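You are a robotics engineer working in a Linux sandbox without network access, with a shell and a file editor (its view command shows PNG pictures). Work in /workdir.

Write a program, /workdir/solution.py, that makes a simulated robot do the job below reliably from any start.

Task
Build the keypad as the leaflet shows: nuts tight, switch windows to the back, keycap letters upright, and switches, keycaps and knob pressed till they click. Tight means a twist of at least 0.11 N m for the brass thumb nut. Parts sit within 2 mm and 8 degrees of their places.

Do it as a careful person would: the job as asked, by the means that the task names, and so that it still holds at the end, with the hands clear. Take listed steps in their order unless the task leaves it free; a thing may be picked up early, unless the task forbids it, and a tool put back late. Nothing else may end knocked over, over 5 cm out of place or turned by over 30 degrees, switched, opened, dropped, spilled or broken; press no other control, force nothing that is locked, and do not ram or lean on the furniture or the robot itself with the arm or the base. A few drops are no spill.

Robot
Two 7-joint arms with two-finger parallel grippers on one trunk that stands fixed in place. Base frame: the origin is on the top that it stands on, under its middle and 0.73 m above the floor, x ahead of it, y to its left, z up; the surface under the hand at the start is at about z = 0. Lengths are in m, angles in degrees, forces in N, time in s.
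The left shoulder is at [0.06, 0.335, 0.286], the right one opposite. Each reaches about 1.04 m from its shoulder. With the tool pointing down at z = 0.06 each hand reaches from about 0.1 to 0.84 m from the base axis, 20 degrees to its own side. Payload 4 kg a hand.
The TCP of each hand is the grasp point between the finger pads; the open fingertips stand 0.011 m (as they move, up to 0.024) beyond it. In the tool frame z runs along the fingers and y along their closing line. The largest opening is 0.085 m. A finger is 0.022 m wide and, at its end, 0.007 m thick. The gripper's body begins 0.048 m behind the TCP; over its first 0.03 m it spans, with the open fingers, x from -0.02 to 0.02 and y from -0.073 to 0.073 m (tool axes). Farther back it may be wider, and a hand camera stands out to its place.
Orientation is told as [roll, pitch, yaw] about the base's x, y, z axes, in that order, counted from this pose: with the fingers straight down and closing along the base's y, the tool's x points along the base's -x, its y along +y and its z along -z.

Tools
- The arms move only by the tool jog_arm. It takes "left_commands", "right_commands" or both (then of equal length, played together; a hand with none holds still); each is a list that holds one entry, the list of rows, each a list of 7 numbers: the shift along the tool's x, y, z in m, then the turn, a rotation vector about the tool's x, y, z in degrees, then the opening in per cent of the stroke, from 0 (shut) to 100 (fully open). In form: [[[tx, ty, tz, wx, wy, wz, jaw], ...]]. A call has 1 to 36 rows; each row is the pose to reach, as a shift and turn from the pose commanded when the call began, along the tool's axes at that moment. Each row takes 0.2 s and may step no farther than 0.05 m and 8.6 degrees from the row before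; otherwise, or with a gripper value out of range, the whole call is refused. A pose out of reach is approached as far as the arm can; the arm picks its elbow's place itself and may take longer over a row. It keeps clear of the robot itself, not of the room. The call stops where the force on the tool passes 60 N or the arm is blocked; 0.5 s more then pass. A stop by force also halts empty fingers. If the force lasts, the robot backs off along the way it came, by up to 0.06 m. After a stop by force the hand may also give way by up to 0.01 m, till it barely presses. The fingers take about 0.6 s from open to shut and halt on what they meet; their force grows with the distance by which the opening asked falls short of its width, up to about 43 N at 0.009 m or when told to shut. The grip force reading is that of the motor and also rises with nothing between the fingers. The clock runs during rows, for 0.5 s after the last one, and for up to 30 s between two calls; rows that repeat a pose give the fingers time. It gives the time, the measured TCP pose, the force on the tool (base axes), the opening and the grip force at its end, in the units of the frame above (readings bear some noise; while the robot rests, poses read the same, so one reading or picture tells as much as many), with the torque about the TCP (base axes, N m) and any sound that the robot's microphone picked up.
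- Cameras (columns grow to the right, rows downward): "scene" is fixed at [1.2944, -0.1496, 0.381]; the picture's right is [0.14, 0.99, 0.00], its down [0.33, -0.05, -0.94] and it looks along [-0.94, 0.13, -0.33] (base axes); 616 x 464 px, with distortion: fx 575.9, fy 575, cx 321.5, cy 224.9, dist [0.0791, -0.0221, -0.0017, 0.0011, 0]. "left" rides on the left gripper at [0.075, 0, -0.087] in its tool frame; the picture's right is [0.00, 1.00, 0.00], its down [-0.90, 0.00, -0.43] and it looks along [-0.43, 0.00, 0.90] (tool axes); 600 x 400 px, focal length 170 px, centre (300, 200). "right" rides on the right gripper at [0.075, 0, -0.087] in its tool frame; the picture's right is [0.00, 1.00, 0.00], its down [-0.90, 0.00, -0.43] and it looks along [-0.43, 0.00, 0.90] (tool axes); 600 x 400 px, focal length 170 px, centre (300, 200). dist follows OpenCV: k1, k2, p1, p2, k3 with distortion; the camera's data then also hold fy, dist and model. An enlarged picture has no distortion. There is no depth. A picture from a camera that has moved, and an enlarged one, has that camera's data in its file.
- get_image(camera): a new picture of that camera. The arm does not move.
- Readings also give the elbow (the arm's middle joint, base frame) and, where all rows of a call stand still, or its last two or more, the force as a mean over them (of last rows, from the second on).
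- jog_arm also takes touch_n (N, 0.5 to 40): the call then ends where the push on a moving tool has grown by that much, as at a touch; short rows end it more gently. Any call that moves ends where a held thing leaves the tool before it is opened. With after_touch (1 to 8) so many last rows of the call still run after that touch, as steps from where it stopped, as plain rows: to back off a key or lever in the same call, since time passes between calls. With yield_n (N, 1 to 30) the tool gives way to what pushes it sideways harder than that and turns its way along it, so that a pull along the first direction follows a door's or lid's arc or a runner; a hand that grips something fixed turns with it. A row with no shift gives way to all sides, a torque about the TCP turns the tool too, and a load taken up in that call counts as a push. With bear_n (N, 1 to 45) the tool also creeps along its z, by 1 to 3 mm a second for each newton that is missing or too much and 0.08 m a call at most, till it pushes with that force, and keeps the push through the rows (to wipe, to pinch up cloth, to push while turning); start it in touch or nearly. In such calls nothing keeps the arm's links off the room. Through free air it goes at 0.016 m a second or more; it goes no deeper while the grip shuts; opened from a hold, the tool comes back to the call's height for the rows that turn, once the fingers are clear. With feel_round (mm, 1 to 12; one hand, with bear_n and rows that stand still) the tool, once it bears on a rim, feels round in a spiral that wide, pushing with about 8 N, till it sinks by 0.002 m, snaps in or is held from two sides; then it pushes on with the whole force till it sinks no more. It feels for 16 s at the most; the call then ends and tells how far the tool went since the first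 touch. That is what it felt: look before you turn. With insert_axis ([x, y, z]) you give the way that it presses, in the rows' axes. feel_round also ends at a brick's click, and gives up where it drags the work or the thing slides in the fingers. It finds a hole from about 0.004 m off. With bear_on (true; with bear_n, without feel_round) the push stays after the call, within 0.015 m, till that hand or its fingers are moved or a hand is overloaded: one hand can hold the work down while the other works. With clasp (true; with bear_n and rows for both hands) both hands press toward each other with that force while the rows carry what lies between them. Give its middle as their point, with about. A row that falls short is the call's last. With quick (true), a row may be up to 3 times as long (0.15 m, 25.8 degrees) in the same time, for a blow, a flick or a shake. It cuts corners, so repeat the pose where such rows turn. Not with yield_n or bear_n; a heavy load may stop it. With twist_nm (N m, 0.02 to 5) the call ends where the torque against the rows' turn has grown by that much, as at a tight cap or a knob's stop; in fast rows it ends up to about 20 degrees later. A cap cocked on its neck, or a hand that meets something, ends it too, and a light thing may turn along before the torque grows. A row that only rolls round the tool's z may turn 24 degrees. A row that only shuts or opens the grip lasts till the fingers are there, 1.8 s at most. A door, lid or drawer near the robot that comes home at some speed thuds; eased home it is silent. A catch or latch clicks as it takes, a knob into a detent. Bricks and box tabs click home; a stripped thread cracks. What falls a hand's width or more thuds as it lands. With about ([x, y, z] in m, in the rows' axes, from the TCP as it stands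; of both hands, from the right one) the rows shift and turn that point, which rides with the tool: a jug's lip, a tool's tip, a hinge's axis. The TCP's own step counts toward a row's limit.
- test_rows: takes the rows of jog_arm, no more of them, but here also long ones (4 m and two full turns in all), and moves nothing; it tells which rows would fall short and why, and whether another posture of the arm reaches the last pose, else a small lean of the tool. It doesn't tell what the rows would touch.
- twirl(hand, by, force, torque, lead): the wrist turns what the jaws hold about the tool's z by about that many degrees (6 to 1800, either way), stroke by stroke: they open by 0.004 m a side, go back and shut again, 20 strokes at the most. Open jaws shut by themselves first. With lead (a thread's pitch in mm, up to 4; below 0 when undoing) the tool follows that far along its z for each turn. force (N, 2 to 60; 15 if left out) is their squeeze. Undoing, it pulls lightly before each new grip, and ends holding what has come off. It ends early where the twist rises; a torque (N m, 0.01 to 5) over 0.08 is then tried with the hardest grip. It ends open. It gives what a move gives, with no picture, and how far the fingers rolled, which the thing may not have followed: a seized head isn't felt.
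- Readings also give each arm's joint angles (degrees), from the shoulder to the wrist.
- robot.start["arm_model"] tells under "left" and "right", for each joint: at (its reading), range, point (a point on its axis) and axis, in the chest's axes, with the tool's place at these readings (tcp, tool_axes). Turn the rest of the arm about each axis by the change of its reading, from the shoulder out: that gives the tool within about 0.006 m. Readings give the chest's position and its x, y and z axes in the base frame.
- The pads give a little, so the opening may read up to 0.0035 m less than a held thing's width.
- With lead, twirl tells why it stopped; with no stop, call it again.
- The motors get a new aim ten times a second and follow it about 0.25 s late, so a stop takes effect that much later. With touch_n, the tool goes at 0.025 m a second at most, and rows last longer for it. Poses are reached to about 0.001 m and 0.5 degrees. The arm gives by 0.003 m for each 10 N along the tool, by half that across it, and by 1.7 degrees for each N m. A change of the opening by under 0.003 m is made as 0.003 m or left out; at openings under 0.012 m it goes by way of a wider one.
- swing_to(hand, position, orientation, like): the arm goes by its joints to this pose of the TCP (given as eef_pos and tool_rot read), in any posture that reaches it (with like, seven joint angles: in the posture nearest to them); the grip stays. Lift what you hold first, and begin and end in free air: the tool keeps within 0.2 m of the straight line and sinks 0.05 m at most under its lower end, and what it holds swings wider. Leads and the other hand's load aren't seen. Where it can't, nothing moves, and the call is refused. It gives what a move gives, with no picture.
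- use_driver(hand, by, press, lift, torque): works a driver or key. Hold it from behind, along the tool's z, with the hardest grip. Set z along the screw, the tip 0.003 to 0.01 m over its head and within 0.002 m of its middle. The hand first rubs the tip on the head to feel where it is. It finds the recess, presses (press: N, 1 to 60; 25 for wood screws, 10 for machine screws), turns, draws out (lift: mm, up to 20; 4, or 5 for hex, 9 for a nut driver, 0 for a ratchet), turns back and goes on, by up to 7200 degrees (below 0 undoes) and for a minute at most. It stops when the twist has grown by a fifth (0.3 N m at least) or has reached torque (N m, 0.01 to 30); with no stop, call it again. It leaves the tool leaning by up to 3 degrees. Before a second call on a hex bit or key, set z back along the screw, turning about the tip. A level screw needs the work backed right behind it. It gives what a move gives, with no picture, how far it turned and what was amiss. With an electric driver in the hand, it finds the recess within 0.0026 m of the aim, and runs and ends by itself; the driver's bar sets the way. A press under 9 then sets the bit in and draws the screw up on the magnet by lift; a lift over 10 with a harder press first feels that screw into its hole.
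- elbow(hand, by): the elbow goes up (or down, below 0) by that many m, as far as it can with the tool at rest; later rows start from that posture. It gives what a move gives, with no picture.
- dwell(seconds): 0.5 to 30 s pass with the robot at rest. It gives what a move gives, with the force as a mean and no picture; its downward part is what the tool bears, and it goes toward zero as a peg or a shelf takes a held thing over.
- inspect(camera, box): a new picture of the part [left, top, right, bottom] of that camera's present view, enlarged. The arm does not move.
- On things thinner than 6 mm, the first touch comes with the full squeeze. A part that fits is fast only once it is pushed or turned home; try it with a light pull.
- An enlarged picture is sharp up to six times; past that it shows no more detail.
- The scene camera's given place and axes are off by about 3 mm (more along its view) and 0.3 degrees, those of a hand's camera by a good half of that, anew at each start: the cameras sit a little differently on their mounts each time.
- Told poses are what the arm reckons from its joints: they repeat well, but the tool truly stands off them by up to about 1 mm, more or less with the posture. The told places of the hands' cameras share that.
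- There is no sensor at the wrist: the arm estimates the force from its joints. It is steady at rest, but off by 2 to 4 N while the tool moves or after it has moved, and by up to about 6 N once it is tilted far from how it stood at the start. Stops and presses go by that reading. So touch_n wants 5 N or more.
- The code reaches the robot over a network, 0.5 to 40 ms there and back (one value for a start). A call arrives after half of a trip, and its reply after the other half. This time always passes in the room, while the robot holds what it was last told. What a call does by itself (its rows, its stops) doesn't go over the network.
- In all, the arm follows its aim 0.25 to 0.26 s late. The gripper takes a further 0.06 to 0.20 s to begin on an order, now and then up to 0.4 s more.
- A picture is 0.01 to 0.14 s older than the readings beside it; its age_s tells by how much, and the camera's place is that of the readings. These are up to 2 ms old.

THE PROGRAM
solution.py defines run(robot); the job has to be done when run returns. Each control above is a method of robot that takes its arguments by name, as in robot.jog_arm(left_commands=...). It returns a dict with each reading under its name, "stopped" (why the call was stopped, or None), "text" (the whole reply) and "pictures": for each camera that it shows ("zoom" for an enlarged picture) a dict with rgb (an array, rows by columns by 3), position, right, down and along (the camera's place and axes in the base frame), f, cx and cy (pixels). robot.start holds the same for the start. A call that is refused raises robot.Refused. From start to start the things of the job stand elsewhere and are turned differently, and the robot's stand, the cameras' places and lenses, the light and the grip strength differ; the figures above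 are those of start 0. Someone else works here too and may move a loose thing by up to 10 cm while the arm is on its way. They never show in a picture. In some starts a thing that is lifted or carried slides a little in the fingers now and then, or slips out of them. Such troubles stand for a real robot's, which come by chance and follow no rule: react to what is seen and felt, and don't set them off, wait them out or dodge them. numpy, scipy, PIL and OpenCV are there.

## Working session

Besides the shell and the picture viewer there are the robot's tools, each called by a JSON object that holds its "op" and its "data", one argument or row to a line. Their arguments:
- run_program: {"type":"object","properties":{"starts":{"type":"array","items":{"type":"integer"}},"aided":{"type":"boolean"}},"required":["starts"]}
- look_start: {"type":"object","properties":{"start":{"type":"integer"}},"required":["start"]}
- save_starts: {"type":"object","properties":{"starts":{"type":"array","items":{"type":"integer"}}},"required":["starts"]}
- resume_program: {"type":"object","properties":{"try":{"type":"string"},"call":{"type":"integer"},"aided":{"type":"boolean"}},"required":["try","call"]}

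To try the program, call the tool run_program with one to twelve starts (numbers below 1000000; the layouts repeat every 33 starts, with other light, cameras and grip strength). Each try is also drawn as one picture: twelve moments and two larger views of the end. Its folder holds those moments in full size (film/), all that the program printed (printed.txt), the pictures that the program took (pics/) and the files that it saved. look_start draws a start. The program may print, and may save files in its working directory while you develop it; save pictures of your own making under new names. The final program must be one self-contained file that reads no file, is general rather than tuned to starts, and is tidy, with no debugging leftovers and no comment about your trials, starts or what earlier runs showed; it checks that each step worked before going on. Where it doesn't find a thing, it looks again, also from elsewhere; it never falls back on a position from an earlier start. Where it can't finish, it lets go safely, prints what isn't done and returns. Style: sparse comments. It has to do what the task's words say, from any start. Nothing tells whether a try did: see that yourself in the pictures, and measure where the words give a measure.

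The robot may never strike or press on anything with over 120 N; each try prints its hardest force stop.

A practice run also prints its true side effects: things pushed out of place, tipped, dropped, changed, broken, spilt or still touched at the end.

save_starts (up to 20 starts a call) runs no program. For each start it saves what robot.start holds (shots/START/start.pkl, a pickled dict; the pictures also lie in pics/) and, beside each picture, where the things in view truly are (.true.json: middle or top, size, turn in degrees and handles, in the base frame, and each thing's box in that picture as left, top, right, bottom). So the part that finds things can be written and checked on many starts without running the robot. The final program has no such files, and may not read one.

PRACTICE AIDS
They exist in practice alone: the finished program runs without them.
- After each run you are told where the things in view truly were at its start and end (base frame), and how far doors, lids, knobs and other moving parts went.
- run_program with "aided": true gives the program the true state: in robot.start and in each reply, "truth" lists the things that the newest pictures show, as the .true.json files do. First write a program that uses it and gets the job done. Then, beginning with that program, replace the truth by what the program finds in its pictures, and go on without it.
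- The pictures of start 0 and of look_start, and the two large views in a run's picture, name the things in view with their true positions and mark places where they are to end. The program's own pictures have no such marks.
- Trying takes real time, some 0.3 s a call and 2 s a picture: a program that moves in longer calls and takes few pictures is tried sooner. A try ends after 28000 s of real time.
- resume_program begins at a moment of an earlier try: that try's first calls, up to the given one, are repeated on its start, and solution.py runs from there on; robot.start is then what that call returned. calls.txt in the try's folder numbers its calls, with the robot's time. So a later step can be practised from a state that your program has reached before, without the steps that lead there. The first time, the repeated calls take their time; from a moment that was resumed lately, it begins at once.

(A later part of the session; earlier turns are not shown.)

```bash
cd /workdir/dev && ls && wc -l src/*.py && cat build.sh && cat src/00_head.py src/05_boxes.py src/10_shape.py
```

```text
ba.py
build.sh
exp.sh
g1.pkl
g1.py
g2.py
g3.py
g5.py
geo1.pkl
geo2.pkl
geo3.pkl
geo4.pkl
geo5.pkl
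k1.py
lay.py
lib.py
mont.py
mv3.pkl
mv4.pkl
rec.py
rp.py
src
sub.py
x1.py
xlib.py
  100 src/00_head.py
   51 src/05_boxes.py
   95 src/10_shape.py
  153 src/15_parts.py
  174 src/20_fit.py
  170 src/30_arm.py
  118 src/40_bench.py
  861 total
#!/bin/bash
# build.sh [extra.py ...]: concatenates src/*.py (+ extras) into solution.py and dev/lib.py
cd /workdir/dev
python3 - "$@" <<'P'
import glob,sys
s='\n\n\n'.join(open(f).read().strip('\n') for f in sorted(glob.glob('src/*.py')))+'\n'
open('lib.py','w').write(s)
for f in sys.argv[1:]: s+='\n\n'+open(f).read()
compile(s,'s','exec')
open('../solution.py','w').write(s)
P
"""Builds the keypad: board, plate, two thumb nuts, five switches, five keycaps, knob.

Poses are 4x4 matrices in metres. A part's frame has its origin in the middle of its
underside, x to the keypad's right, y to its back and z up.
"""
import itertools
import re

import cv2
import numpy as np
from scipy.sparse.csgraph import dijkstra
from scipy.spatial import ConvexHull
from scipy.spatial.transform import Rotation

cv2.setNumThreads(1)

MM = 1e-3
HANDS = ("left", "right")
X, Y, Z = np.eye(3)
DOWN = np.diag([-1.0, 1.0, -1.0, 1.0])


class Trouble(Exception):
    """A step did not go as planned."""


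# ---------------------------------------------------------------- poses

def pose(p=(0, 0, 0), R=None):
    T = np.eye(4)
    T[:3, 3] = p
    if R is not None:
        T[:3, :3] = R
    return T


def shift(x=0.0, y=0.0, z=0.0):
    return pose((x, y, z))


def rot(vector):
    return cv2.Rodrigues(np.asarray(vector, float))[0]


def turn(axis, degrees):
    return pose(R=rot(np.asarray(axis) * np.radians(degrees)))


def rotvec(R):
    return Rotation.from_matrix(R[:3, :3]).as_rotvec()


def inv(T):
    return pose(-T[:3, :3].T @ T[:3, 3], T[:3, :3].T)


def apply(T, points):
    return np.asarray(points) @ T[:3, :3].T + T[:3, 3]


def norm(v):
    return np.sqrt(np.sum(np.square(v), axis=-1))


def unit(v):
    return v / np.maximum(norm(v), 1e-12)[..., None]


def wrap(degrees, period=360):
    return (degrees + period / 2) % period - period / 2


def angle(a, b):
    return np.degrees(np.arccos(np.clip(np.dot(a, b), -1, 1)))


def apart(A, B):
    return norm(A[:3, 3] - B[:3, 3]), np.degrees(norm(rotvec(inv(A) @ B)))


def heading(T):
    return np.degrees(np.arctan2(T[1, 0], T[0, 0]))


def flat(x, y, z, yaw):
    return shift(x, y, z) @ turn(Z, yaw)


def swing(a, b):
    """Rotation vector of the shortest turn from direction a to direction b."""
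    axis = np.cross(a, b)
    if norm(axis) < 1e-9:
        axis = np.cross(a, Y if abs(a[1]) < 0.9 else X)
    return unit(axis) * np.radians(angle(a, b))


def nudged(T, step, pivot):
    """T shifted by step[:3] and turned by step[3:] about its own point pivot."""
    R = rot(step[3:]) @ T[:3, :3]
    return pose(apply(T, pivot) + step[:3] - R @ pivot, R)
# ---------------------------------------------------------------- clearance

def bulk(x, y, z, radius=0.0):
    """A rounded box from its ranges in mm: a pose whose last row holds half sizes and radius."""
    ranges = np.array([r if np.ndim(r) else (-r, r) for r in (x, y, z)]) * MM
    box = pose(ranges.mean(1))
    box[3] = [*np.ptp(ranges, axis=1) / 2, radius * MM]
    return box


def rod(a, b, radius):
    box = pose((a + b) / 2, rot(swing(Z, unit(b - a))))
    box[3] = [0, 0, norm(b - a) / 2, radius * MM]
    return box


def placed(T, boxes, margin=0.0):
    boxes = np.reshape(boxes, (-1, 4, 4))
    moved = np.broadcast_to(boxes, T.shape[:-2] + boxes.shape).copy()
    moved[..., :3, :] = T[..., None, :3, :3] @ boxes[:, :3]
    moved[..., :3, 3] += T[..., None, :3, 3]
    moved[..., 3, 3] += margin
    return moved


def joined(*sets):
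    return np.concatenate([np.reshape(boxes, (-1, 4, 4)) for boxes in sets])


def box_corners(box):
    return apply(box, np.array(list(itertools.product((-1, 1), repeat=3))) * (box[3, :3] + box[3, 3]))


def lowest(boxes):
    return (boxes[..., 2, 3] - np.sum(np.abs(boxes[..., 2, :3]) * boxes[..., 3, :3], -1) - boxes[..., 3, 3]).min(-1)


def clearance(first, second, enough=0.01):
    """The least gap between two sets of rounded boxes, told up to enough."""
    first, second = joined(first), joined(second)
    local = np.einsum("jki,njk->nji", second[:, :3, :3], first[:, None, :3, 3] - second[:, :3, 3])
    outside = local - np.clip(local, -second[:, 3, :3], second[:, 3, :3])
    i, j = np.nonzero(norm(outside) - (norm(first[:, 3, :3]) + first[:, 3, 3])[:, None] - second[:, 3, 3] < enough)
    if not len(i):
        return enough
    A, B = first[i], second[j]
    a, b = A[:, :3, :3].transpose(0, 2, 1), B[:, :3, :3].transpose(0, 2, 1)
    axes = np.concatenate([a, b, np.cross(a[:, :, None], b[:, None]).reshape(-1, 9, 3), outside[i, j, None] @ b], 1)
    axes = unit(axes + 1e-9)
    gaps = np.abs(axes @ (A - B)[:, :3, 3:]) - sum(np.abs(axes @ C[:, :3, :3]) @ C[:, 3, :3, None] for C in (A, B))
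    return min(enough, (gaps.max((1, 2)) - A[:, 3, 3] - B[:, 3, 3]).min())
# ---------------------------------------------------------------- shapes

# Where two paints meet, the earlier one is the cue for the edge.
PAINTS = ["red", "yellow", "green", "blue", "purple", "brass", "orange", "wood", "dark", "light", "metal", "shade"]


def oblong(width, depth, z, x=0.0, y=0.0, corner=0.0):
    a, b = width / 2, depth / 2
    half = [(a, -b), (a, b)]
    if corner:
        half = [(a - corner, -b), (a, corner - b), (a, b - corner), (a - corner, b)]
    return np.array([(x + s * u, y + s * v, z) for s in (1, -1) for u, v in half]) * MM


def circle(diameter, z, x=0.0, y=0.0, sides=20):
    a = np.arange(sides) * 2 * np.pi / sides
    radius = diameter / 2 / np.cos(np.pi / sides) ** 0.5
    return np.column_stack([x + radius * np.cos(a), y + radius * np.sin(a), np.full(sides, z)]) * MM


class Shape:
    """A rigid thing as convex solids, with samples along the edges of their faces."""

    def __init__(self, step):
        self.step = step * MM
        self.samples, self.solids, self.planes, self.plane_paints = [], [], [], []

    def edge(self, a, b, facing, paint, beyond=None, hole=False):
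        along = unit(b - a)
        count = max(1, round(norm(b - a) / self.step))
        for u in (np.arange(count) + 0.5) / count:
            self.samples.append((a + u * (b - a), along, facing, np.cross(along, facing),
                                 facing if beyond is None else beyond, beyond is not None, hole, PAINTS.index(paint)))

    def loft(self, paint, *rings, top=None):
        n, points = len(rings[0]), np.vstack(rings)
        faces = [[k + i, k + (i + 1) % n, k + n + (i + 1) % n, k + n + i]
                 for k in range(0, len(points) - n, n) for i in range(n)]
        faces += [list(range(n))[::-1], list(range(len(points) - n, len(points)))]
        paints = [paint] * (len(faces) - 1) + [top or paint]
        normals = [unit(np.cross(points[f[1]] - points[f[0]], points[f[2]] - points[f[1]])) for f in faces]
        owner = {(a, b): k for k, f in enumerate(faces) for a, b in zip(f, f[1:] + f[:1])}
        for (a, b), k in owner.items():
            other = owner[b, a]
            self.edge(points[a], points[b], normals[k], paints[k], normals[other] if paints[other] == paints[k] else None)
        self.solids.append((points, paint))
        self.planes.append(np.array([[*normal, normal @ points[f[0]]] for normal, f in zip(normals, faces)]))
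        self.plane_paints.append(np.array([PAINTS.index(p) for p in paints]))

    def box(self, paint, width, depth, low, high, x=0.0, y=0.0, top=None):
        self.loft(paint, oblong(width, depth, low, x, y), oblong(width, depth, high, x, y), top=top)

    def opening(self, paint, ring, facing=Z):
        ring = ring[::-1] if facing[2] > 0 else ring
        for a, b in zip(ring, np.roll(ring, -1, 0)):
            self.edge(a, b, facing, paint, hole=True)

    def done(self):
        (self.at, self.along, self.facing, self.outward, self.beyond,
         self.seam, self.hole, self.paint) = (np.array(column) for column in zip(*self.samples))
        corners = np.vstack([points for points, _ in self.solids])
        self.corners = corners[ConvexHull(corners).vertices]
        self.middle = (corners.min(0) + corners.max(0)) / 2
        self.half = np.ptp(corners, axis=0) / 2
        return self

    def cast(self, eye, aims):
        """Distance to, and paint of, the first face on each ray; inf and -1 for a miss."""
        rays = unit(aims - eye)
        distance, paint = np.full(len(rays), np.inf), np.full(len(rays), -1)
        for planes, paints in zip(self.planes, self.plane_paints):
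            rate = rays @ planes[:, :3].T
            rate[rate == 0] = 1e-12
            t = (planes[:, 3] - planes[:, :3] @ eye) / rate
            entries = np.where(rate < 0, t, -np.inf)
            entry = entries.max(1)
            hit = (entry < np.where(rate > 0, t, np.inf).min(1)) & (entry < distance) & (entry > 0)
            distance[hit], paint[hit] = entry[hit], paints[entries.argmax(1)[hit]]
        return distance, paint


def fingertip(opening):
    """How far the fingertips stand beyond the TCP."""
    return np.sqrt(0.05715 ** 2 - (opening / 2 - 0.0055) ** 2) - 0.0326


def hand_outline(opening):
    """Convex pieces that cover the gripper in its own camera's picture (tool frame)."""
    tip, inner = fingertip(opening), opening / 2 - 0.9 * MM
    sections = [[(0.0115, inner, inner + 0.008, tip + 0.4 * MM), (0.0115, inner, inner + 0.016, tip - 0.006),
                 (0.0115, inner, inner + 0.016, tip - 0.039)],
                [(0.02, inner, inner + 0.03, tip - 0.038), (0.02, 0.003, 0.07, -0.066)]]
    pieces = [np.array([(sx * x, side * y, z) for x, *ys, z in section for y in ys for sx in (1, -1)])
              for section in sections for side in (1, -1)]
    return pieces + [np.vstack([oblong(44, 60, -48), oblong(74, 80, -80)])]
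```

```bash
cd /workdir/dev && cat src/15_parts.py src/20_fit.py
```

```text
# ---------------------------------------------------------------- the kit (mm)

KEYS = {"green": (-17.05, -9.525), "yellow": (2, -9.525), "blue": (21.05, -9.525), "red": (2, 9.525),
        "purple": (53, -9.525)}
STUDS = [(-78, 8), (78, 8)]
ENCODER = (-46, 0)
BASE_TOP = 14


def base_shape():
    shape = Shape(3.1)
    shape.box("dark", 180, 56, 2, BASE_TOP)
    shape.step = 1.3 * MM
    for stud in STUDS:
        shape.loft("light", *[circle(d, z, *stud, 12) for d, z in ((5, BASE_TOP), (5, 29.3), (2.6, 31))])
    return shape.done()


def board_shape():
    shape = Shape(3.1)
    shape.box("green", 176, 52, 0, 1.6)
    for hole in STUDS + list(KEYS.values()):
        shape.opening("green", circle(5.1, 1.6, *hole, 12))
    shape.box("metal", 11.8, 11.8, 1.6, 7.6, *ENCODER)
    shape.loft("metal", *[circle(d, z, *ENCODER, 12) for d, z in ((6, 7.6), (6, 19), (4, 20))])
    return shape.done()


def plate_shape():
    shape = Shape(3.1)
    shape.box("shade", 176, 52, 0, 5, top="light")
    for hole in [ENCODER, *KEYS.values()]:
        shape.opening("light", oblong(14.1, 14.1, 5, *hole))
    for hole in STUDS:
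        shape.opening("light", circle(5, 5, *hole, 12))
    return shape.done()


def nut_shape():
    shape = Shape(1.3)
    shape.loft("brass", circle(16.2, 0), circle(16.2, 12))
    shape.opening("light", circle(5.5, 12, sides=16))
    shape.opening("light", circle(5.5, 0, sides=16), -Z)
    return shape.done()


def switch_shape(colour):
    shape = Shape(1.3)
    shape.loft(colour, circle(1, 0, sides=6), circle(3.8, 1.6, sides=6), circle(3.8, 3, sides=6))
    shape.loft(colour, oblong(11.5, 11.5, 3), oblong(13.9, 13.9, 4.6), oblong(13.9, 13.9, 7.8))
    shape.box(colour, 15.6, 15.6, 7.8, 8.6)
    shape.loft(colour, oblong(14.3, 14.3, 8.6), oblong(12.7, 12.7, 14))
    shape.box("light", 8.1, 3.75, 11.5, 14.3, 0, 5)
    shape.box("dark", 4.04, 1.26, 14, 18.1)
    shape.box("dark", 1.26, 4.04, 14, 18.1)
    return shape.done()


def cap_shape(colour):
    shape, wider = Shape(1.3), 4.76 * (colour == "purple")
    shape.loft(colour, *[oblong(d + wider, d, z, corner=0.45) for d, z in ((17.45, 0), (17.45, 4.2), (14.2, 10.3))])
    return shape.done()


def knob_shape():
    shape = Shape(1.3)
    shape.loft("metal", *[circle(d, z, sides=24) for d, z in ((20.9, 0), (20.5, 15.2), (19.7, 16))])
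    return shape.done()


def pads_shape(opening):
    """The finger pads in the tool frame, with only those edges that stand free in the hand's picture."""
    shape, tip, inner = Shape(0.5), fingertip(opening) / MM + 0.15, opening / 2 / MM + 0.1
    side = [(10.85, tip - 37.3)] + [(6.55 + 4.3 * np.cos(a), tip - 4.3 + 4.3 * np.sin(a))
                                    for a in np.linspace(0, np.pi / 2, 5)]
    profile = side + [(-x, z) for x, z in side[::-1]]
    for faces in ((inner + 6.7, inner), (-inner, -inner - 6.7)):
        shape.loft("dark", *[np.array([(x, y, z) for x, z in profile]) * MM for y in faces])
    shape.samples = [s for s in shape.samples if s[0][2] / MM > tip - (35 if s[0][0] < 0 else 10)]
    return shape.done()


def pinches(width, yaws, centre, face, pitches, depths, offsets=(0,), extra=0.0):
    """Grips on two opposite faces of the given half sizes: tool pose, width and cost of each."""
    points = np.array([(u, 0, v) for u in np.linspace(-1, 1, 9) * face[0] for v in np.linspace(-1, 1, 7) * face[1]]) * MM
    tip, grips = fingertip(width * MM), []
    for pitch, depth, offset in itertools.product(pitches, depths, offsets):
        tool = turn(Y, pitch) @ DOWN @ shift(offset * MM, 0, depth * MM - tip)
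        x, _, z = apply(inv(tool), points).T
        covered = np.mean((np.abs(x) < 0.0105) & (z < tip))
        cost = extra + 3 * (1 - covered) + abs(offset) / 8 + abs(wrap(pitch, 90)) / 30
        if covered > 0.2:
            grips += [(pose(np.array(centre) * MM) @ turn(Z, yaw) @ tool, width * MM, cost) for yaw in yaws]
    return grips


class Part:
    """seat is its place on the base, at is where it was last seen.

    tilts are the ways it can lie, from upright to the worst; twins are the turns that leave it the same.
    """

    def __init__(self, name, paint, shape, seat, grips, tilts=(0,), twins=(np.eye(4),)):
        self.name, self.kind, self.paint, self.shape = name, name.split()[-1], paint, shape
        self.seat = pose(np.array(seat) * MM)
        self.grips, self.widths, self.costs = (np.array(column) for column in zip(*grips))
        self.tilts, self.twins = tilts, np.array(twins)
        self.bulk = np.array([bulk(*np.c_[points.min(0), points.max(0)] / MM) for points, _ in shape.solids])
        self.small = shape.half[0] < 0.02
        self.at, self.mounted = None, False

    def lying(self, tilt, side=0):
        """Its pose when it lies with that tilt over the origin."""
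        T = turn(X, tilt) @ turn(Z, side) @ pose(-self.shape.middle)
        return shift(z=-self.foot(T)) @ T

    def foot(self, T):
        return apply(T, self.shape.corners)[:, 2].min()

    @property
    def middle(self):
        return apply(self.at, self.shape.middle)


def kit():
    """The base, then the parts in the leaflet's order."""
    square, slants, any_pitch = (0, 90, 180, 270), range(-60, 61, 10), range(-180, 180, 10)
    offsets, round_twins = (0, -2.5, 2.5, -6, 6, -9, 9), [turn(Z, a) for a in range(0, 360, 15)]
    plate_top = BASE_TOP + 1.6 + 5

    def by_sides(width, height, half, depths):
        return [grip for x in range(-75, 76, 15)
                for grip in pinches(width, (0, 180), (x, 0, height), (8, half), slants, depths, (0, -7, 7), abs(x) / 25)]

    def cap_grips(wider):
        return [grip for yaws, more in (((0, 180), 0), ((90, 270), wider))
                for grip in pinches(17.45 + more, yaws, (0, 0, 2.6), (7, 1.6), any_pitch, (0.5, 1.6, 3.5, 6), offsets)]

    nut_grips = pinches(16.2, (0,), (0, 0, 7), (2, 5), any_pitch, (1.5, 3, 5.5), offsets)
    switch_grips = pinches(15.6, square, (0, 0, 8.4), (7, 0.3), any_pitch, (0.4, 2, 4, 6), offsets)
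    return [
        Part("base", "dark", base_shape(), (0, 0, 0), by_sides(56, 8, 5, (2, 5.5))),
        Part("board", "green", board_shape(), (0, 0, BASE_TOP),
             pinches(11.8, square, (*ENCODER, 5), (5.5, 2.5), slants, (0, 1, 2.4), offsets)),
        Part("plate", "light", plate_shape(), (0, 0, BASE_TOP + 1.6), by_sides(52, 3, 2, (0.7, 2, 4))),
        *[Part(f"{side} nut", "brass", nut_shape(), (*stud, plate_top), nut_grips, (0, 90), round_twins)
          for side, stud in zip(HANDS, STUDS)],
        *[Part(f"{colour} switch", colour, switch_shape(colour), (*key, plate_top - 7.8), switch_grips, (0, 104, 142))
          for colour, key in KEYS.items()],
        *[Part(f"{colour} keycap", colour, cap_shape(colour), (*key, plate_top + 6.5),
               cap_grips(4.76 * (colour == "purple")), (0, 105, 180)) for colour, key in KEYS.items()],
        Part("knob", "metal", knob_shape(), (*ENCODER, plate_top + 3),
             pinches(20.8, (0,), (0, 0, 9), (2, 6), any_pitch, (2, 4, 7), offsets), (0, 90, 180), round_twins)]
# ---------------------------------------------------------------- pictures

HUES = {"red": (-32, 12), "yellow": (30, 68), "brass": (22, 62), "wood": (12, 38), "orange": (10, 36),
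        "green": (105, 172), "blue": (195, 236), "purple": (248, 300)}


class View:
    """A picture with the camera's pose (x right, y down, z along)."""

    def __init__(self, picture, mount, white, tool=None, opening=None):
        axes = np.stack([picture[k] for k in ("right", "down", "along")], 1)
        self.told = pose(picture["position"], Rotation.from_matrix(axes).as_matrix())
        self.place = self.told @ mount
        self.f = picture["f"]
        self.centre = np.array([picture["cx"], picture["cy"]]) - 0.5
        self.rgb = cv2.GaussianBlur(np.float32(picture["rgb"]), (0, 0), 0.7) / np.float32(white)
        self.size = np.array(self.rgb.shape[1::-1])
        self.grey = self.rgb.mean(2)
        self.hue, saturation, value = cv2.split(cv2.cvtColor(self.rgb, cv2.COLOR_RGB2HSV))
        self.saturation = saturation * value / (value + 8)
        self.maps = {}
        self.free = np.ones(self.grey.shape, np.uint8)
        self.tool = tool
        if tool is not None:
            for corners in hand_outline(opening):
                self.cover(apply(tool, corners))

    def project(self, points):
        q = (np.asarray(points) - self.place[:3, 3]) @ self.place[:3, :3]
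        return self.centre + self.f * q[..., :2] / np.maximum(q[..., 2:], 1e-3)

    def ray(self, pixels):
        q = (np.asarray(pixels, float) - self.centre) / self.f
        return unit(np.concatenate([q, np.ones_like(q[..., :1])], -1) @ self.place[:3, :3].T)

    def on_level(self, pixels, z):
        ray = self.ray(pixels)
        return self.place[:3, 3] + ray * (z - self.place[2, 3]) / np.minimum(ray[..., 2:], -1e-3)

    def fill(self, image, points, value):
        hull = cv2.convexHull(np.int32(np.clip(self.project(points), -4000, 4000) * 16))
        cv2.fillConvexPoly(image, hull, value, shift=4)

    def cover(self, points):
        self.fill(self.free, points, 0)

    def sample(self, image, pixels):
        pixels = np.float32(pixels)
        grid = pixels.reshape(-1, pixels.shape[-2], 2)
        return cv2.remap(image, grid, None, cv2.INTER_LINEAR).reshape(pixels.shape[:-1] + image.shape[2:])

    def shows(self, pixels):
        return self.sample(self.free, pixels) > 0

    def likeness(self, paint):
        """Per pixel, a measure that is higher on that paint than beside it."""
        if paint not in self.maps:
            if paint in HUES:
                low, high = HUES[paint]
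                inside = (high - low) / 2 - np.abs(wrap(self.hue - (low + high) / 2))
                self.maps[paint] = np.clip(inside / 8 + 0.5, 0, 1) * np.clip((self.saturation - 0.1) / 0.3, 0, 1)
            else:
                self.maps[paint] = np.log(self.grey + 8) * (2.5 if paint == "light" else -1.5)
        return self.maps[paint]


# ---------------------------------------------------------------- fitting shapes to pictures

def outline(shape, T, view, screens=()):
    """Samples of the shape's edges at which the picture should change its paint."""
    eye = apply(inv(T), view.place[:3, 3])
    sight = unit(eye - shape.at)
    hidden_seam = shape.seam & (np.sum(shape.beyond * sight, 1) > 0)
    index = np.flatnonzero((np.sum(shape.facing * sight, 1) > 0) & ~hidden_seam)
    if len(index):
        index = index[view.shows(view.project(apply(T, shape.at[index])))]
    if not len(index):
        return index, np.zeros((0, 2)), np.zeros(0, int)
    at, sight = shape.at[index], sight[index]
    across = unit(np.cross(shape.along[index], sight))
    across *= np.sign(np.sum(across * shape.outward[index], 1))[:, None]
    reach = norm(eye - at)
    inner, _ = shape.cast(eye, at - 0.02 * MM * shape.outward[index])
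    outer, paint = shape.cast(eye, at + across * (2.5 * reach / view.f)[:, None])
    paint[shape.hole[index]] = -1
    keep = (inner > reach - 0.1 * MM) & (paint != shape.paint[index])
    keep &= shape.hole[index] | (outer > reach - 1.5 * MM)
    for other, S in screens:
        to_other = inv(S) @ T
        for side in (-2, 2):
            aim = at + across * (side * reach / view.f)[:, None]
            keep &= other.cast(apply(to_other, eye), apply(to_other, aim))[0] > reach - 1.5 * MM
    pixels = view.project(apply(T, at))
    tangent = unit(view.project(apply(T, at + 0.1 * MM * shape.along[index])) - pixels)
    normal = tangent[:, ::-1] * [1, -1]
    normal *= np.sign(np.sum(normal * (view.project(apply(T, at + 0.1 * MM * across)) - pixels), 1))[:, None]
    return index[keep], normal[keep], paint[keep]


def match_edges(shape, T, view, span, screens=()):
    """For each visible edge sample: its index, image normal, the edge found and its strength."""
    index, normal, beside = outline(shape, T, view, screens)
    if not len(index):
        return index, normal, normal, np.zeros(0)
    pixels = view.project(apply(T, shape.at[index]))
    steps = np.arange(-span - 2, span + 3)
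    line = pixels[:, None] + steps[None, :, None] * normal[:, None]
    lines = [line + k * (normal[:, ::-1] * [1, -1])[:, None] for k in (-1.2, 0, 1.2)]

    def profile(image, rows=slice(None)):
        return sum(view.sample(image, each[rows]) for each in lines) / 3

    rgb = profile(view.rgb)
    slope = norm(rgb[:, 2:] - rgb[:, :-2])
    level = rgb[:, 2:-2].mean(2) + 15
    score = np.minimum(slope[:, 1:-1] / level / 0.08, 1)
    own = shape.paint[index]
    cue = np.where((beside >= 0) & (beside < own), beside, own)
    for paint in np.unique(cue):
        rows = cue == paint
        if PAINTS[paint] == "metal":
            score[rows] = np.tanh(slope[rows, 1:-1] / level[rows] / 0.15)
        elif PAINTS[paint] == "shade":
            score[rows] = 0
        else:
            like = profile(view.likeness(PAINTS[paint]), rows)
            drop = (like[:, :-4] - like[:, 4:]) * np.where(own[rows] == paint, 1, -1)[:, None]
            score[rows] *= np.tanh(np.maximum(drop, 0) / 0.5)
    free = view.shows(line)
    score *= (slope[:, 1:-1] >= slope[:, :-2]) & (slope[:, 1:-1] > slope[:, 2:]) & free[:, :-4] & free[:, 4:]
    best = np.argmax(score * np.exp(-0.7 * (steps[2:-2] / span) ** 2), 1)
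    rows = np.arange(len(index))
    a, b, c = (slope[rows, best + k] for k in range(3))
    offset = best - span + np.clip(0.5 * (c - a) / np.maximum(2 * b - a - c, 1e-6), -0.5, 0.5)
    keep = (cue != PAINTS.index("shade")) & free[:, span] & free[:, span + 4]
    return index[keep], normal[keep], (pixels + offset[:, None] * normal)[keep], score[rows, best][keep]


def edge_terms(shape, T, view, match):
    """Residuals in pixels, their gradients by each point's position, and the points."""
    index, normal, found, _ = match
    points = apply(T, shape.at[index])
    pixels = view.project(points)
    depth = (points - view.place[:3, 3]) @ view.place[:3, 2]
    gradient = np.column_stack([normal * view.f, -np.sum(normal * (pixels - view.centre), 1)]) / depth[:, None]
    return np.sum((pixels - found) * normal, 1), gradient @ view.place[:3, :3].T, points


def fit(shape, guess, views, spread, reach=3 * MM, axes=np.eye(3), screens=(), start=None):
    """Refines a pose on the pictures' edges; gives it with the share of edges that agree.

    spread is how far the guess may be off along and about the given axes (mm, degrees).
    """
    frame = np.kron(np.eye(2), axes.T) / np.r_[np.array(spread[:3]) * MM, np.radians(spread[3:])][:, None]
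    T = guess if start is None else start
    scales = [view.f / norm(view.place[:3, 3] - apply(T, shape.middle)) for view in views]
    for share in (1, 0.7, 0.4, 0.2, 0, 0):
        spans = [int(np.clip(reach * share * scale, 3, 40)) for scale in scales]
        matches = [match_edges(shape, T, view, span, screens) for view, span in zip(views, spans)]
        for sharp in (0.5, 0.25, 0.15):
            middle = apply(T, shape.middle)
            H = frame.T @ frame
            g = H @ np.r_[middle - apply(guess, shape.middle), rotvec(T @ inv(guess))]
            for view, match, span in zip(views, matches, spans):
                residual, gradient, points = edge_terms(shape, T, view, match)
                J = np.hstack([gradient, np.cross(points - middle, gradient)])
                weight = match[3] / (1 + (residual / (span * sharp)) ** 2) ** 2 / span
                H = H + J.T @ (J * weight[:, None])
                g = g + J.T @ (weight * residual)
            T = nudged(T, -np.linalg.solve(H, g), shape.middle)
    agree = [(np.abs(edge_terms(shape, T, view, match)[0]) < 1.5) & (match[3] > 0.2)
             for view, match in zip(views, matches)]
    agree = np.concatenate(agree)
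    return T, agree.sum() / max(len(agree), 25)
```

```bash
cd /workdir/dev && cat src/30_arm.py src/40_bench.py
```

```text
# ---------------------------------------------------------------- the arms

STROKE = 0.085
UPPER_ARM, FOREARM, WRIST = 0.4208, 0.3143, 0.3095
CAMERA = shift(0.0757, 0, -0.087) @ turn(Y, -25.5) @ turn(Z, 90)


def spin(axis, radians):
    """Batched rotations about coordinate axis 1 (y) or 2 (z)."""
    K = np.cross(np.eye(3), np.eye(3)[axis])
    radians = np.asarray(radians)[..., None, None]
    return np.eye(3) + np.sin(radians) * K + (1 - np.cos(radians)) * K @ K


def hand_bulk(opening, closed=None):
    """The hand's boxes in the tool frame, over the fingers' way from one opening to another."""
    closed = opening if closed is None else closed
    tip, near, far = fingertip(closed) / MM, closed / 2 / MM, opening / 2 / MM
    fingers = [bulk(x, (side * near, side * (far + out)), (tip - high, tip - low))
               for side in (1, -1) for x, out, low, high in ((11, 7, 0, 38), (7.5, 13.5, 6.5, 40), (20, 30, 40, 75))]
    return joined(fingers, [bulk(20, 73, (-95, -48), 3), bulk((66, 98), 13, (-116, -82), 4),
                            bulk((-54, 66), 15, (-119, -81), 3), bulk((38, 82), 45, (-170, -133), 5),
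                            bulk(0, 0, (-310, -125), 52)])


class Arm:
    def __init__(self, robot, name, readings):
        self.robot, self.name, self.readings = robot, name, readings
        self.side = 1 if name == "left" else -1
        model = robot.start["arm_model"][name]
        chest = pose(readings["chest position"], np.transpose(readings["chest axes"]))
        points, axes = apply(chest, model["point"]), unit(np.array(model["axis"]) @ chest[:3, :3].T)
        self.first, self.limits = np.array(model["at"]), np.array(model["range"])
        self.first_tool = chest @ pose(model["tcp"], Rotation.from_matrix(np.transpose(model["tool_axes"])).as_matrix())
        self.lines = np.stack([np.c_[points, np.ones(7)], np.c_[axes, np.zeros(7)]], 2)
        self.twists = np.zeros((7, 4, 4))
        self.twists[:, :3, :3] = np.cross(np.eye(3), axes[:, None])
        self.twists[:, :3, 3] = np.cross(points, axes)
        self.shoulder = np.r_[points[0, :2], points[1, 2]]
        self.column = rod(self.shoulder * [1, 1, -0.2], self.shoulder, 56)
        self.links = rod(0.62 * points[1] + 0.38 * points[3], points[3], 62), rod(points[3], points[5], 58)
        self.mount, self.white = np.eye(4), np.ones(3)
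        self.asked = STROKE
        self.load = self.hold = None

    @property
    def tool(self):
        R = Rotation.from_euler("xyz", self.read("tool_rot"), degrees=True).as_matrix()
        return pose(self.read("eef_pos"), R) @ DOWN

    @property
    def joints(self):
        return self.read("joint angles")

    @property
    def opening(self):
        return float(self.read("gripper_width"))

    def read(self, what):
        return np.array(self.readings[f"{self.name}_{what}"], float)

    def frames(self, joints):
        """How each link has moved since the start; the last entry is the tool's pose."""
        a = np.radians(joints - self.first)[..., None, None]
        steps = np.eye(4) + np.sin(a) * self.twists + (1 - np.cos(a)) * (self.twists @ self.twists)
        frames = list(itertools.accumulate(np.moveaxis(steps, -3, 0), np.matmul))
        return np.array(frames + [frames[-1] @ self.first_tool])

    def follow(self, joints, T):
        """The joints after the least motion that brings the tool to a pose nearby."""
        for _ in range(30):
            frames = self.frames(joints)
            error = np.r_[T[:3, 3] - frames[7, :3, 3], rotvec(T @ inv(frames[7]))]
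            if norm(error) < 1e-4:
                return joints
            points, axes = np.moveaxis((frames[:7] @ self.lines)[:, :3], 2, 0)
            J = np.c_[np.cross(axes, frames[7, :3, 3] - points), axes].T
            step = np.degrees(J.T @ np.linalg.solve(J @ J.T + 1e-5 * np.eye(6), error))
            joints = joints + step * min(1, 8 / np.abs(step).max())
        return np.full(7, np.nan)

    def leeway(self, joints):
        return np.nan_to_num(np.minimum(joints - self.limits[:, 0], self.limits[:, 1] - joints), nan=-99)

    def postures(self, T):
        """Rough joint angles for tool poses, one set for each swivel of the elbow and bend of the wrist."""
        swivel = np.radians([0, 20, -20, 40, -40] * 2)
        bend = np.repeat([1, -1], 5)
        T = T[..., None, :, :]
        span = T[..., :3, 3] - WRIST * T[..., :3, 2] - self.shoulder
        with np.errstate(invalid="ignore"):
            q4 = np.arccos((norm(span) ** 2 - UPPER_ARM ** 2 - FOREARM ** 2) / (2 * UPPER_ARM * FOREARM))
        upper = (spin(2, np.arctan2(span[..., 1], span[..., 0])) @ spin(1, np.arccos(unit(span)[..., 2]))
                 @ spin(2, swivel) @ spin(1, -np.arctan2(FOREARM * np.sin(q4), UPPER_ARM + FOREARM * np.cos(q4))))
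        wrist = np.swapaxes(upper @ spin(1, q4), -1, -2) @ T[..., :3, :3] @ spin(2, np.pi)

        def angles(R, sign):
            return (np.arctan2(sign * R[..., 1, 2], sign * R[..., 0, 2]), sign * np.arccos(np.clip(R[..., 2, 2], -1, 1)),
                    np.arctan2(sign * R[..., 2, 1], -sign * R[..., 2, 0]))

        joints = np.stack(np.broadcast_arrays(*angles(upper, -np.sign(upper[..., 2, 0])), q4, *angles(wrist, bend)), -1)
        return np.degrees(joints) * [-self.side, 1, self.side, 1, self.side, 1, self.side]

    def reach(self, *poses):
        """The cost of passing through some poses in one posture (inf: it can't), and the joints at the first."""
        joints = np.array([self.postures(T) for T in poses])
        leeway = self.leeway(joints)
        cost = (np.sum(np.maximum(1 - leeway / [40, 25, 40, 22, 40, 25, 50], 0) ** 2, -1) * 4
                + (joints[..., 2] / 50) ** 2 + (joints[..., 4] / 100) ** 2).max(0)
        cost[(leeway.min((0, -1)) < 4) | ~(np.ptp(joints, axis=0)[..., :6].max(-1) < 50)] = np.inf
        cost[~(np.ptp(joints[..., 6], axis=0) < 150)] = np.inf
        best = cost.argmin(-1)
        return cost.min(-1), np.take_along_axis(joints[0], best[..., None, None], -2)[..., 0, :]

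    def bulk(self, joints, hand=None):
        frames = self.frames(joints)
        if hand is None:
            hand = joined(hand_bulk(self.opening), placed(self.hold, self.load.bulk) if self.load else [])
        return joined(placed(frames[2], self.links[0]), placed(frames[4], self.links[1]), placed(frames[7], hand))

    def call(self, control, **arguments):
        reply = getattr(self.robot, control)(**arguments)
        self.readings.update(reply)
        return reply

    def jog(self, steps, **options):
        rows = [[*step[:3, 3], *np.degrees(rotvec(step)), 100 * self.asked / STROKE] for step in steps]
        return self.call("jog_arm", **{f"{self.name}_commands": [np.array(rows).tolist()]}, **options)

    def move(self, T, pace=0.02, **options):
        """A straight move; pace is the length of a row."""
        way = inv(self.tool) @ T
        rows = int(np.clip(np.ceil(max(norm(way[:3, 3]) / pace, np.degrees(norm(rotvec(way))) / 6)), 1, 36))
        return self.jog([pose(way[:3, 3] * u, rot(rotvec(way) * u)) for u in np.arange(1, rows + 1) / rows], **options)

    def settle(self, T, tolerance=0.35 * MM):
        for _ in range(4):
            off, turned = apart(self.tool, T)
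            if off < tolerance and turned < 0.5:
                break
            self.move(T, 0.01)

    def grip(self, opening):
        self.asked = min(opening, STROKE)
        return self.jog([np.eye(4)] * 2)

    def swing(self, joints, T=None):
        T = self.frames(joints)[7] if T is None else T
        angles = Rotation.from_matrix((T @ DOWN)[:3, :3]).as_euler("xyz", degrees=True)
        try:
            reply = self.call("swing_to", hand=self.name, position=T[:3, 3].tolist(), orientation=angles.tolist(),
                              like=joints.tolist())
        except self.robot.Refused:
            way = self.frames(np.linspace(self.joints, joints, int(np.abs(joints - self.joints).max() / 20) + 2))[7]
            for waypoint in [*way[1:-1], T]:
                reply = self.move(waypoint)
                if reply["stopped"]:
                    break
        if reply["stopped"] or apart(self.tool, T)[0] > 0.01:
            raise Trouble(f"the {self.name} arm did not get through")

    def picture(self, zoom=1, centre=(300, 200)):
        half = np.array([300, 200]) / zoom
        centre = np.clip(np.round(centre), half, (600, 400) - half)
        reply = self.robot.inspect(camera=self.name, box=np.r_[centre - half, centre + half].tolist())
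        return View(reply["pictures"]["zoom"], self.mount, self.white, self.tool, self.opening)

    def look(self, point, zoom=6):
        seen = apply(inv(self.tool @ CAMERA), point)
        return self.picture(zoom, (300, 200) + 170 * seen[:2] / max(seen[2], MM))
# ---------------------------------------------------------------- getting about

TABLE = bulk(3000, 3000, (-200, 0))
POST = joined([bulk(20, 20, (-40, 15), 32), bulk(0, 0, (0, 70), 45), bulk((-95, 76), 26, (85, 107), 6),
               bulk(0, 0, (0, 1500), 32)])


class Bench:
    """The arms, what is known to stand around them, and the ways in between."""

    def __init__(self, robot):
        self.robot = robot
        readings = dict(robot.start)
        self.arms = [Arm(robot, name, readings) for name in HANDS]
        self.parts = kit()
        self.base = self.parts[0]
        self.fixtures = {"robot": joined(POST, *[arm.column for arm in self.arms])}
        self.spots = []

    def other(self, arm):
        return self.arms[arm is self.arms[0]]

    def obstacles(self, without=None):
        parts = [placed(part.at, part.bulk) for part in self.parts if part.at is not None and part is not without]
        spots = [placed(pose(spot.point), bulk(6, 6, 6, 7)) for spot in self.spots]
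        return joined(TABLE, *self.fixtures.values(), *parts, *spots)

    def route(self, arm, goal, obstacles):
        """Joint waypoints to the goal and the room that they sweep, or None."""
        def raised(joints, height):
            T = arm.frames(joints)[7]
            lift, outward = max(height - T[2, 3], 0), (T[:3, 3] - arm.shoulder) * [1, 1, 0]
            return arm.follow(joints, pose(lift * (Z - unit(outward) * (norm(outward) - 0.4))) @ T)

        def sweep(i, j):
            path = np.linspace(nodes[i], nodes[j], int(lengths[i, j] / 4))
            tcp = arm.frames(path)[7, :, :3, 3]
            if (norm(tcp - np.linspace(tcp[0], tcp[-1], len(tcp))).max() > 0.17
                    or tcp[:, 2].min() < tcp[[0, -1], 2].min() - 0.035):
                return None
            swept = arm.bulk(path)
            return swept if clearance(swept, obstacles) > (first_gap if i == 0 else 0.008) - 0.002 else None

        start = arm.joints
        first_gap = clearance(arm.bulk(start), obstacles, 0.008)
        nodes = [raised(joints, height) for height in (0.1, 0.17, 0.26, 0.36) for joints in (start, (start + goal) / 2, goal)]
        nodes += [np.array([bearing, 8, 0, 98, 0, 74, joints[6]]) for bearing in (0, 30) for joints in (start, goal)]
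        nodes = np.array([start, goal] + [joints for joints in nodes if arm.leeway(joints).min() > 3])
        lengths = np.abs(nodes[:, None] - nodes).max(2) + norm(nodes[:, None, :4] - nodes[:, :4]) / 2 + 20
        checked = {}
        while True:
            before = dijkstra(lengths, indices=0, return_predecessors=True)[1]
            if before[1] < 0:
                return None
            chain = [1]
            while chain[0]:
                chain.insert(0, before[chain[0]])
            legs = list(zip(chain, chain[1:]))
            for leg in legs:
                if leg not in checked:
                    checked[leg] = sweep(*leg)
                if checked[leg] is None:
                    lengths[leg] = np.inf
                    break
            else:
                return nodes[chain[1:]], joined(*[checked[leg] for leg in legs])

    def park(self, arm, room):
        """Takes an arm up and out of the given room."""
        other = self.other(arm)
        obstacles = joined(self.obstacles(), other.bulk(other.joints))
        options = []
        for (lean, elbow, wrist), bearing in itertools.product(
                ((8, 98, 74), (0, 85, 60), (-20, 100, 50), (28, 45, 102)), (-25, 0, -60, -90, 25)):
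            joints = np.array([bearing, lean, 0, elbow, 0, wrist, np.clip(arm.joints[6], -90, 90)])
            gap = clearance(arm.bulk(joints), room, 0.1)
            if gap > 0 and clearance(arm.bulk(joints), obstacles, 0.02) >= 0.02:
                options.append((np.abs(joints - arm.joints).max() / 4000 - gap, joints))
        for _, joints in sorted(options, key=lambda option: option[0]):
            way = self.route(arm, joints, obstacles)
            if way:
                return self.drive(arm, way[0])
        raise Trouble(f"the {arm.name} arm can't make way")

    def drive(self, arm, waypoints, T=None):
        for k, joints in enumerate(waypoints, 1):
            arm.swing(joints, T if k == len(waypoints) else None)

    def travel(self, arm, T, joints):
        """Brings the tool to a pose in free air, in about the given posture."""
        goal = arm.follow(joints, T)
        way = arm.leeway(goal).min() > 1 and self.route(arm, goal, self.obstacles())
        if not way:
            raise Trouble(f"the {arm.name} arm has no free way")
        other, room = self.other(arm), joined(way[1], placed(shift(z=-0.06), arm.bulk(goal)))
        if clearance(other.bulk(other.joints), room, 0.04) < 0.04:
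            self.park(other, room)
        self.drive(arm, way[0], T)

    def vantage(self, point, distance, arms=None, avoid=()):
        """Takes a hand to where its camera faces a point, if it can from a new side; gives that arm."""
        options = []
        for arm in arms or self.arms:
            across = unit(np.cross(point - arm.shoulder, Z))
            for lean, farther in itertools.product((0, 20, 40, 55, -20), (0, 0.06, 0.14)):
                T = np.array([pose(point) @ turn(across, lean) @ turn(Z, yaw) @ DOWN @ shift(z=0.1 - distance - farther)
                              for yaw in range(0, 360, 30)])
                cost, joints = arm.reach(T)
                cost += np.abs(joints - arm.joints).max(1) / 60 + abs(lean) / 12 + farther * 35
                for eye in avoid:
                    cost += 8 * np.exp(-(norm((T @ CAMERA)[:, :3, 3] - eye) / 0.08) ** 2)
                options += [(c, arm, t, q) for c, t, q in zip(cost, T, joints) if c < np.inf]
        obstacles = self.obstacles()
        for _, arm, T, joints in sorted(options, key=lambda option: option[0]):
            if clearance(arm.bulk(joints), obstacles, 0.015) >= 0.015:
                self.travel(arm, T, joints)
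                return arm
        raise Trouble("no hand can look there")
```

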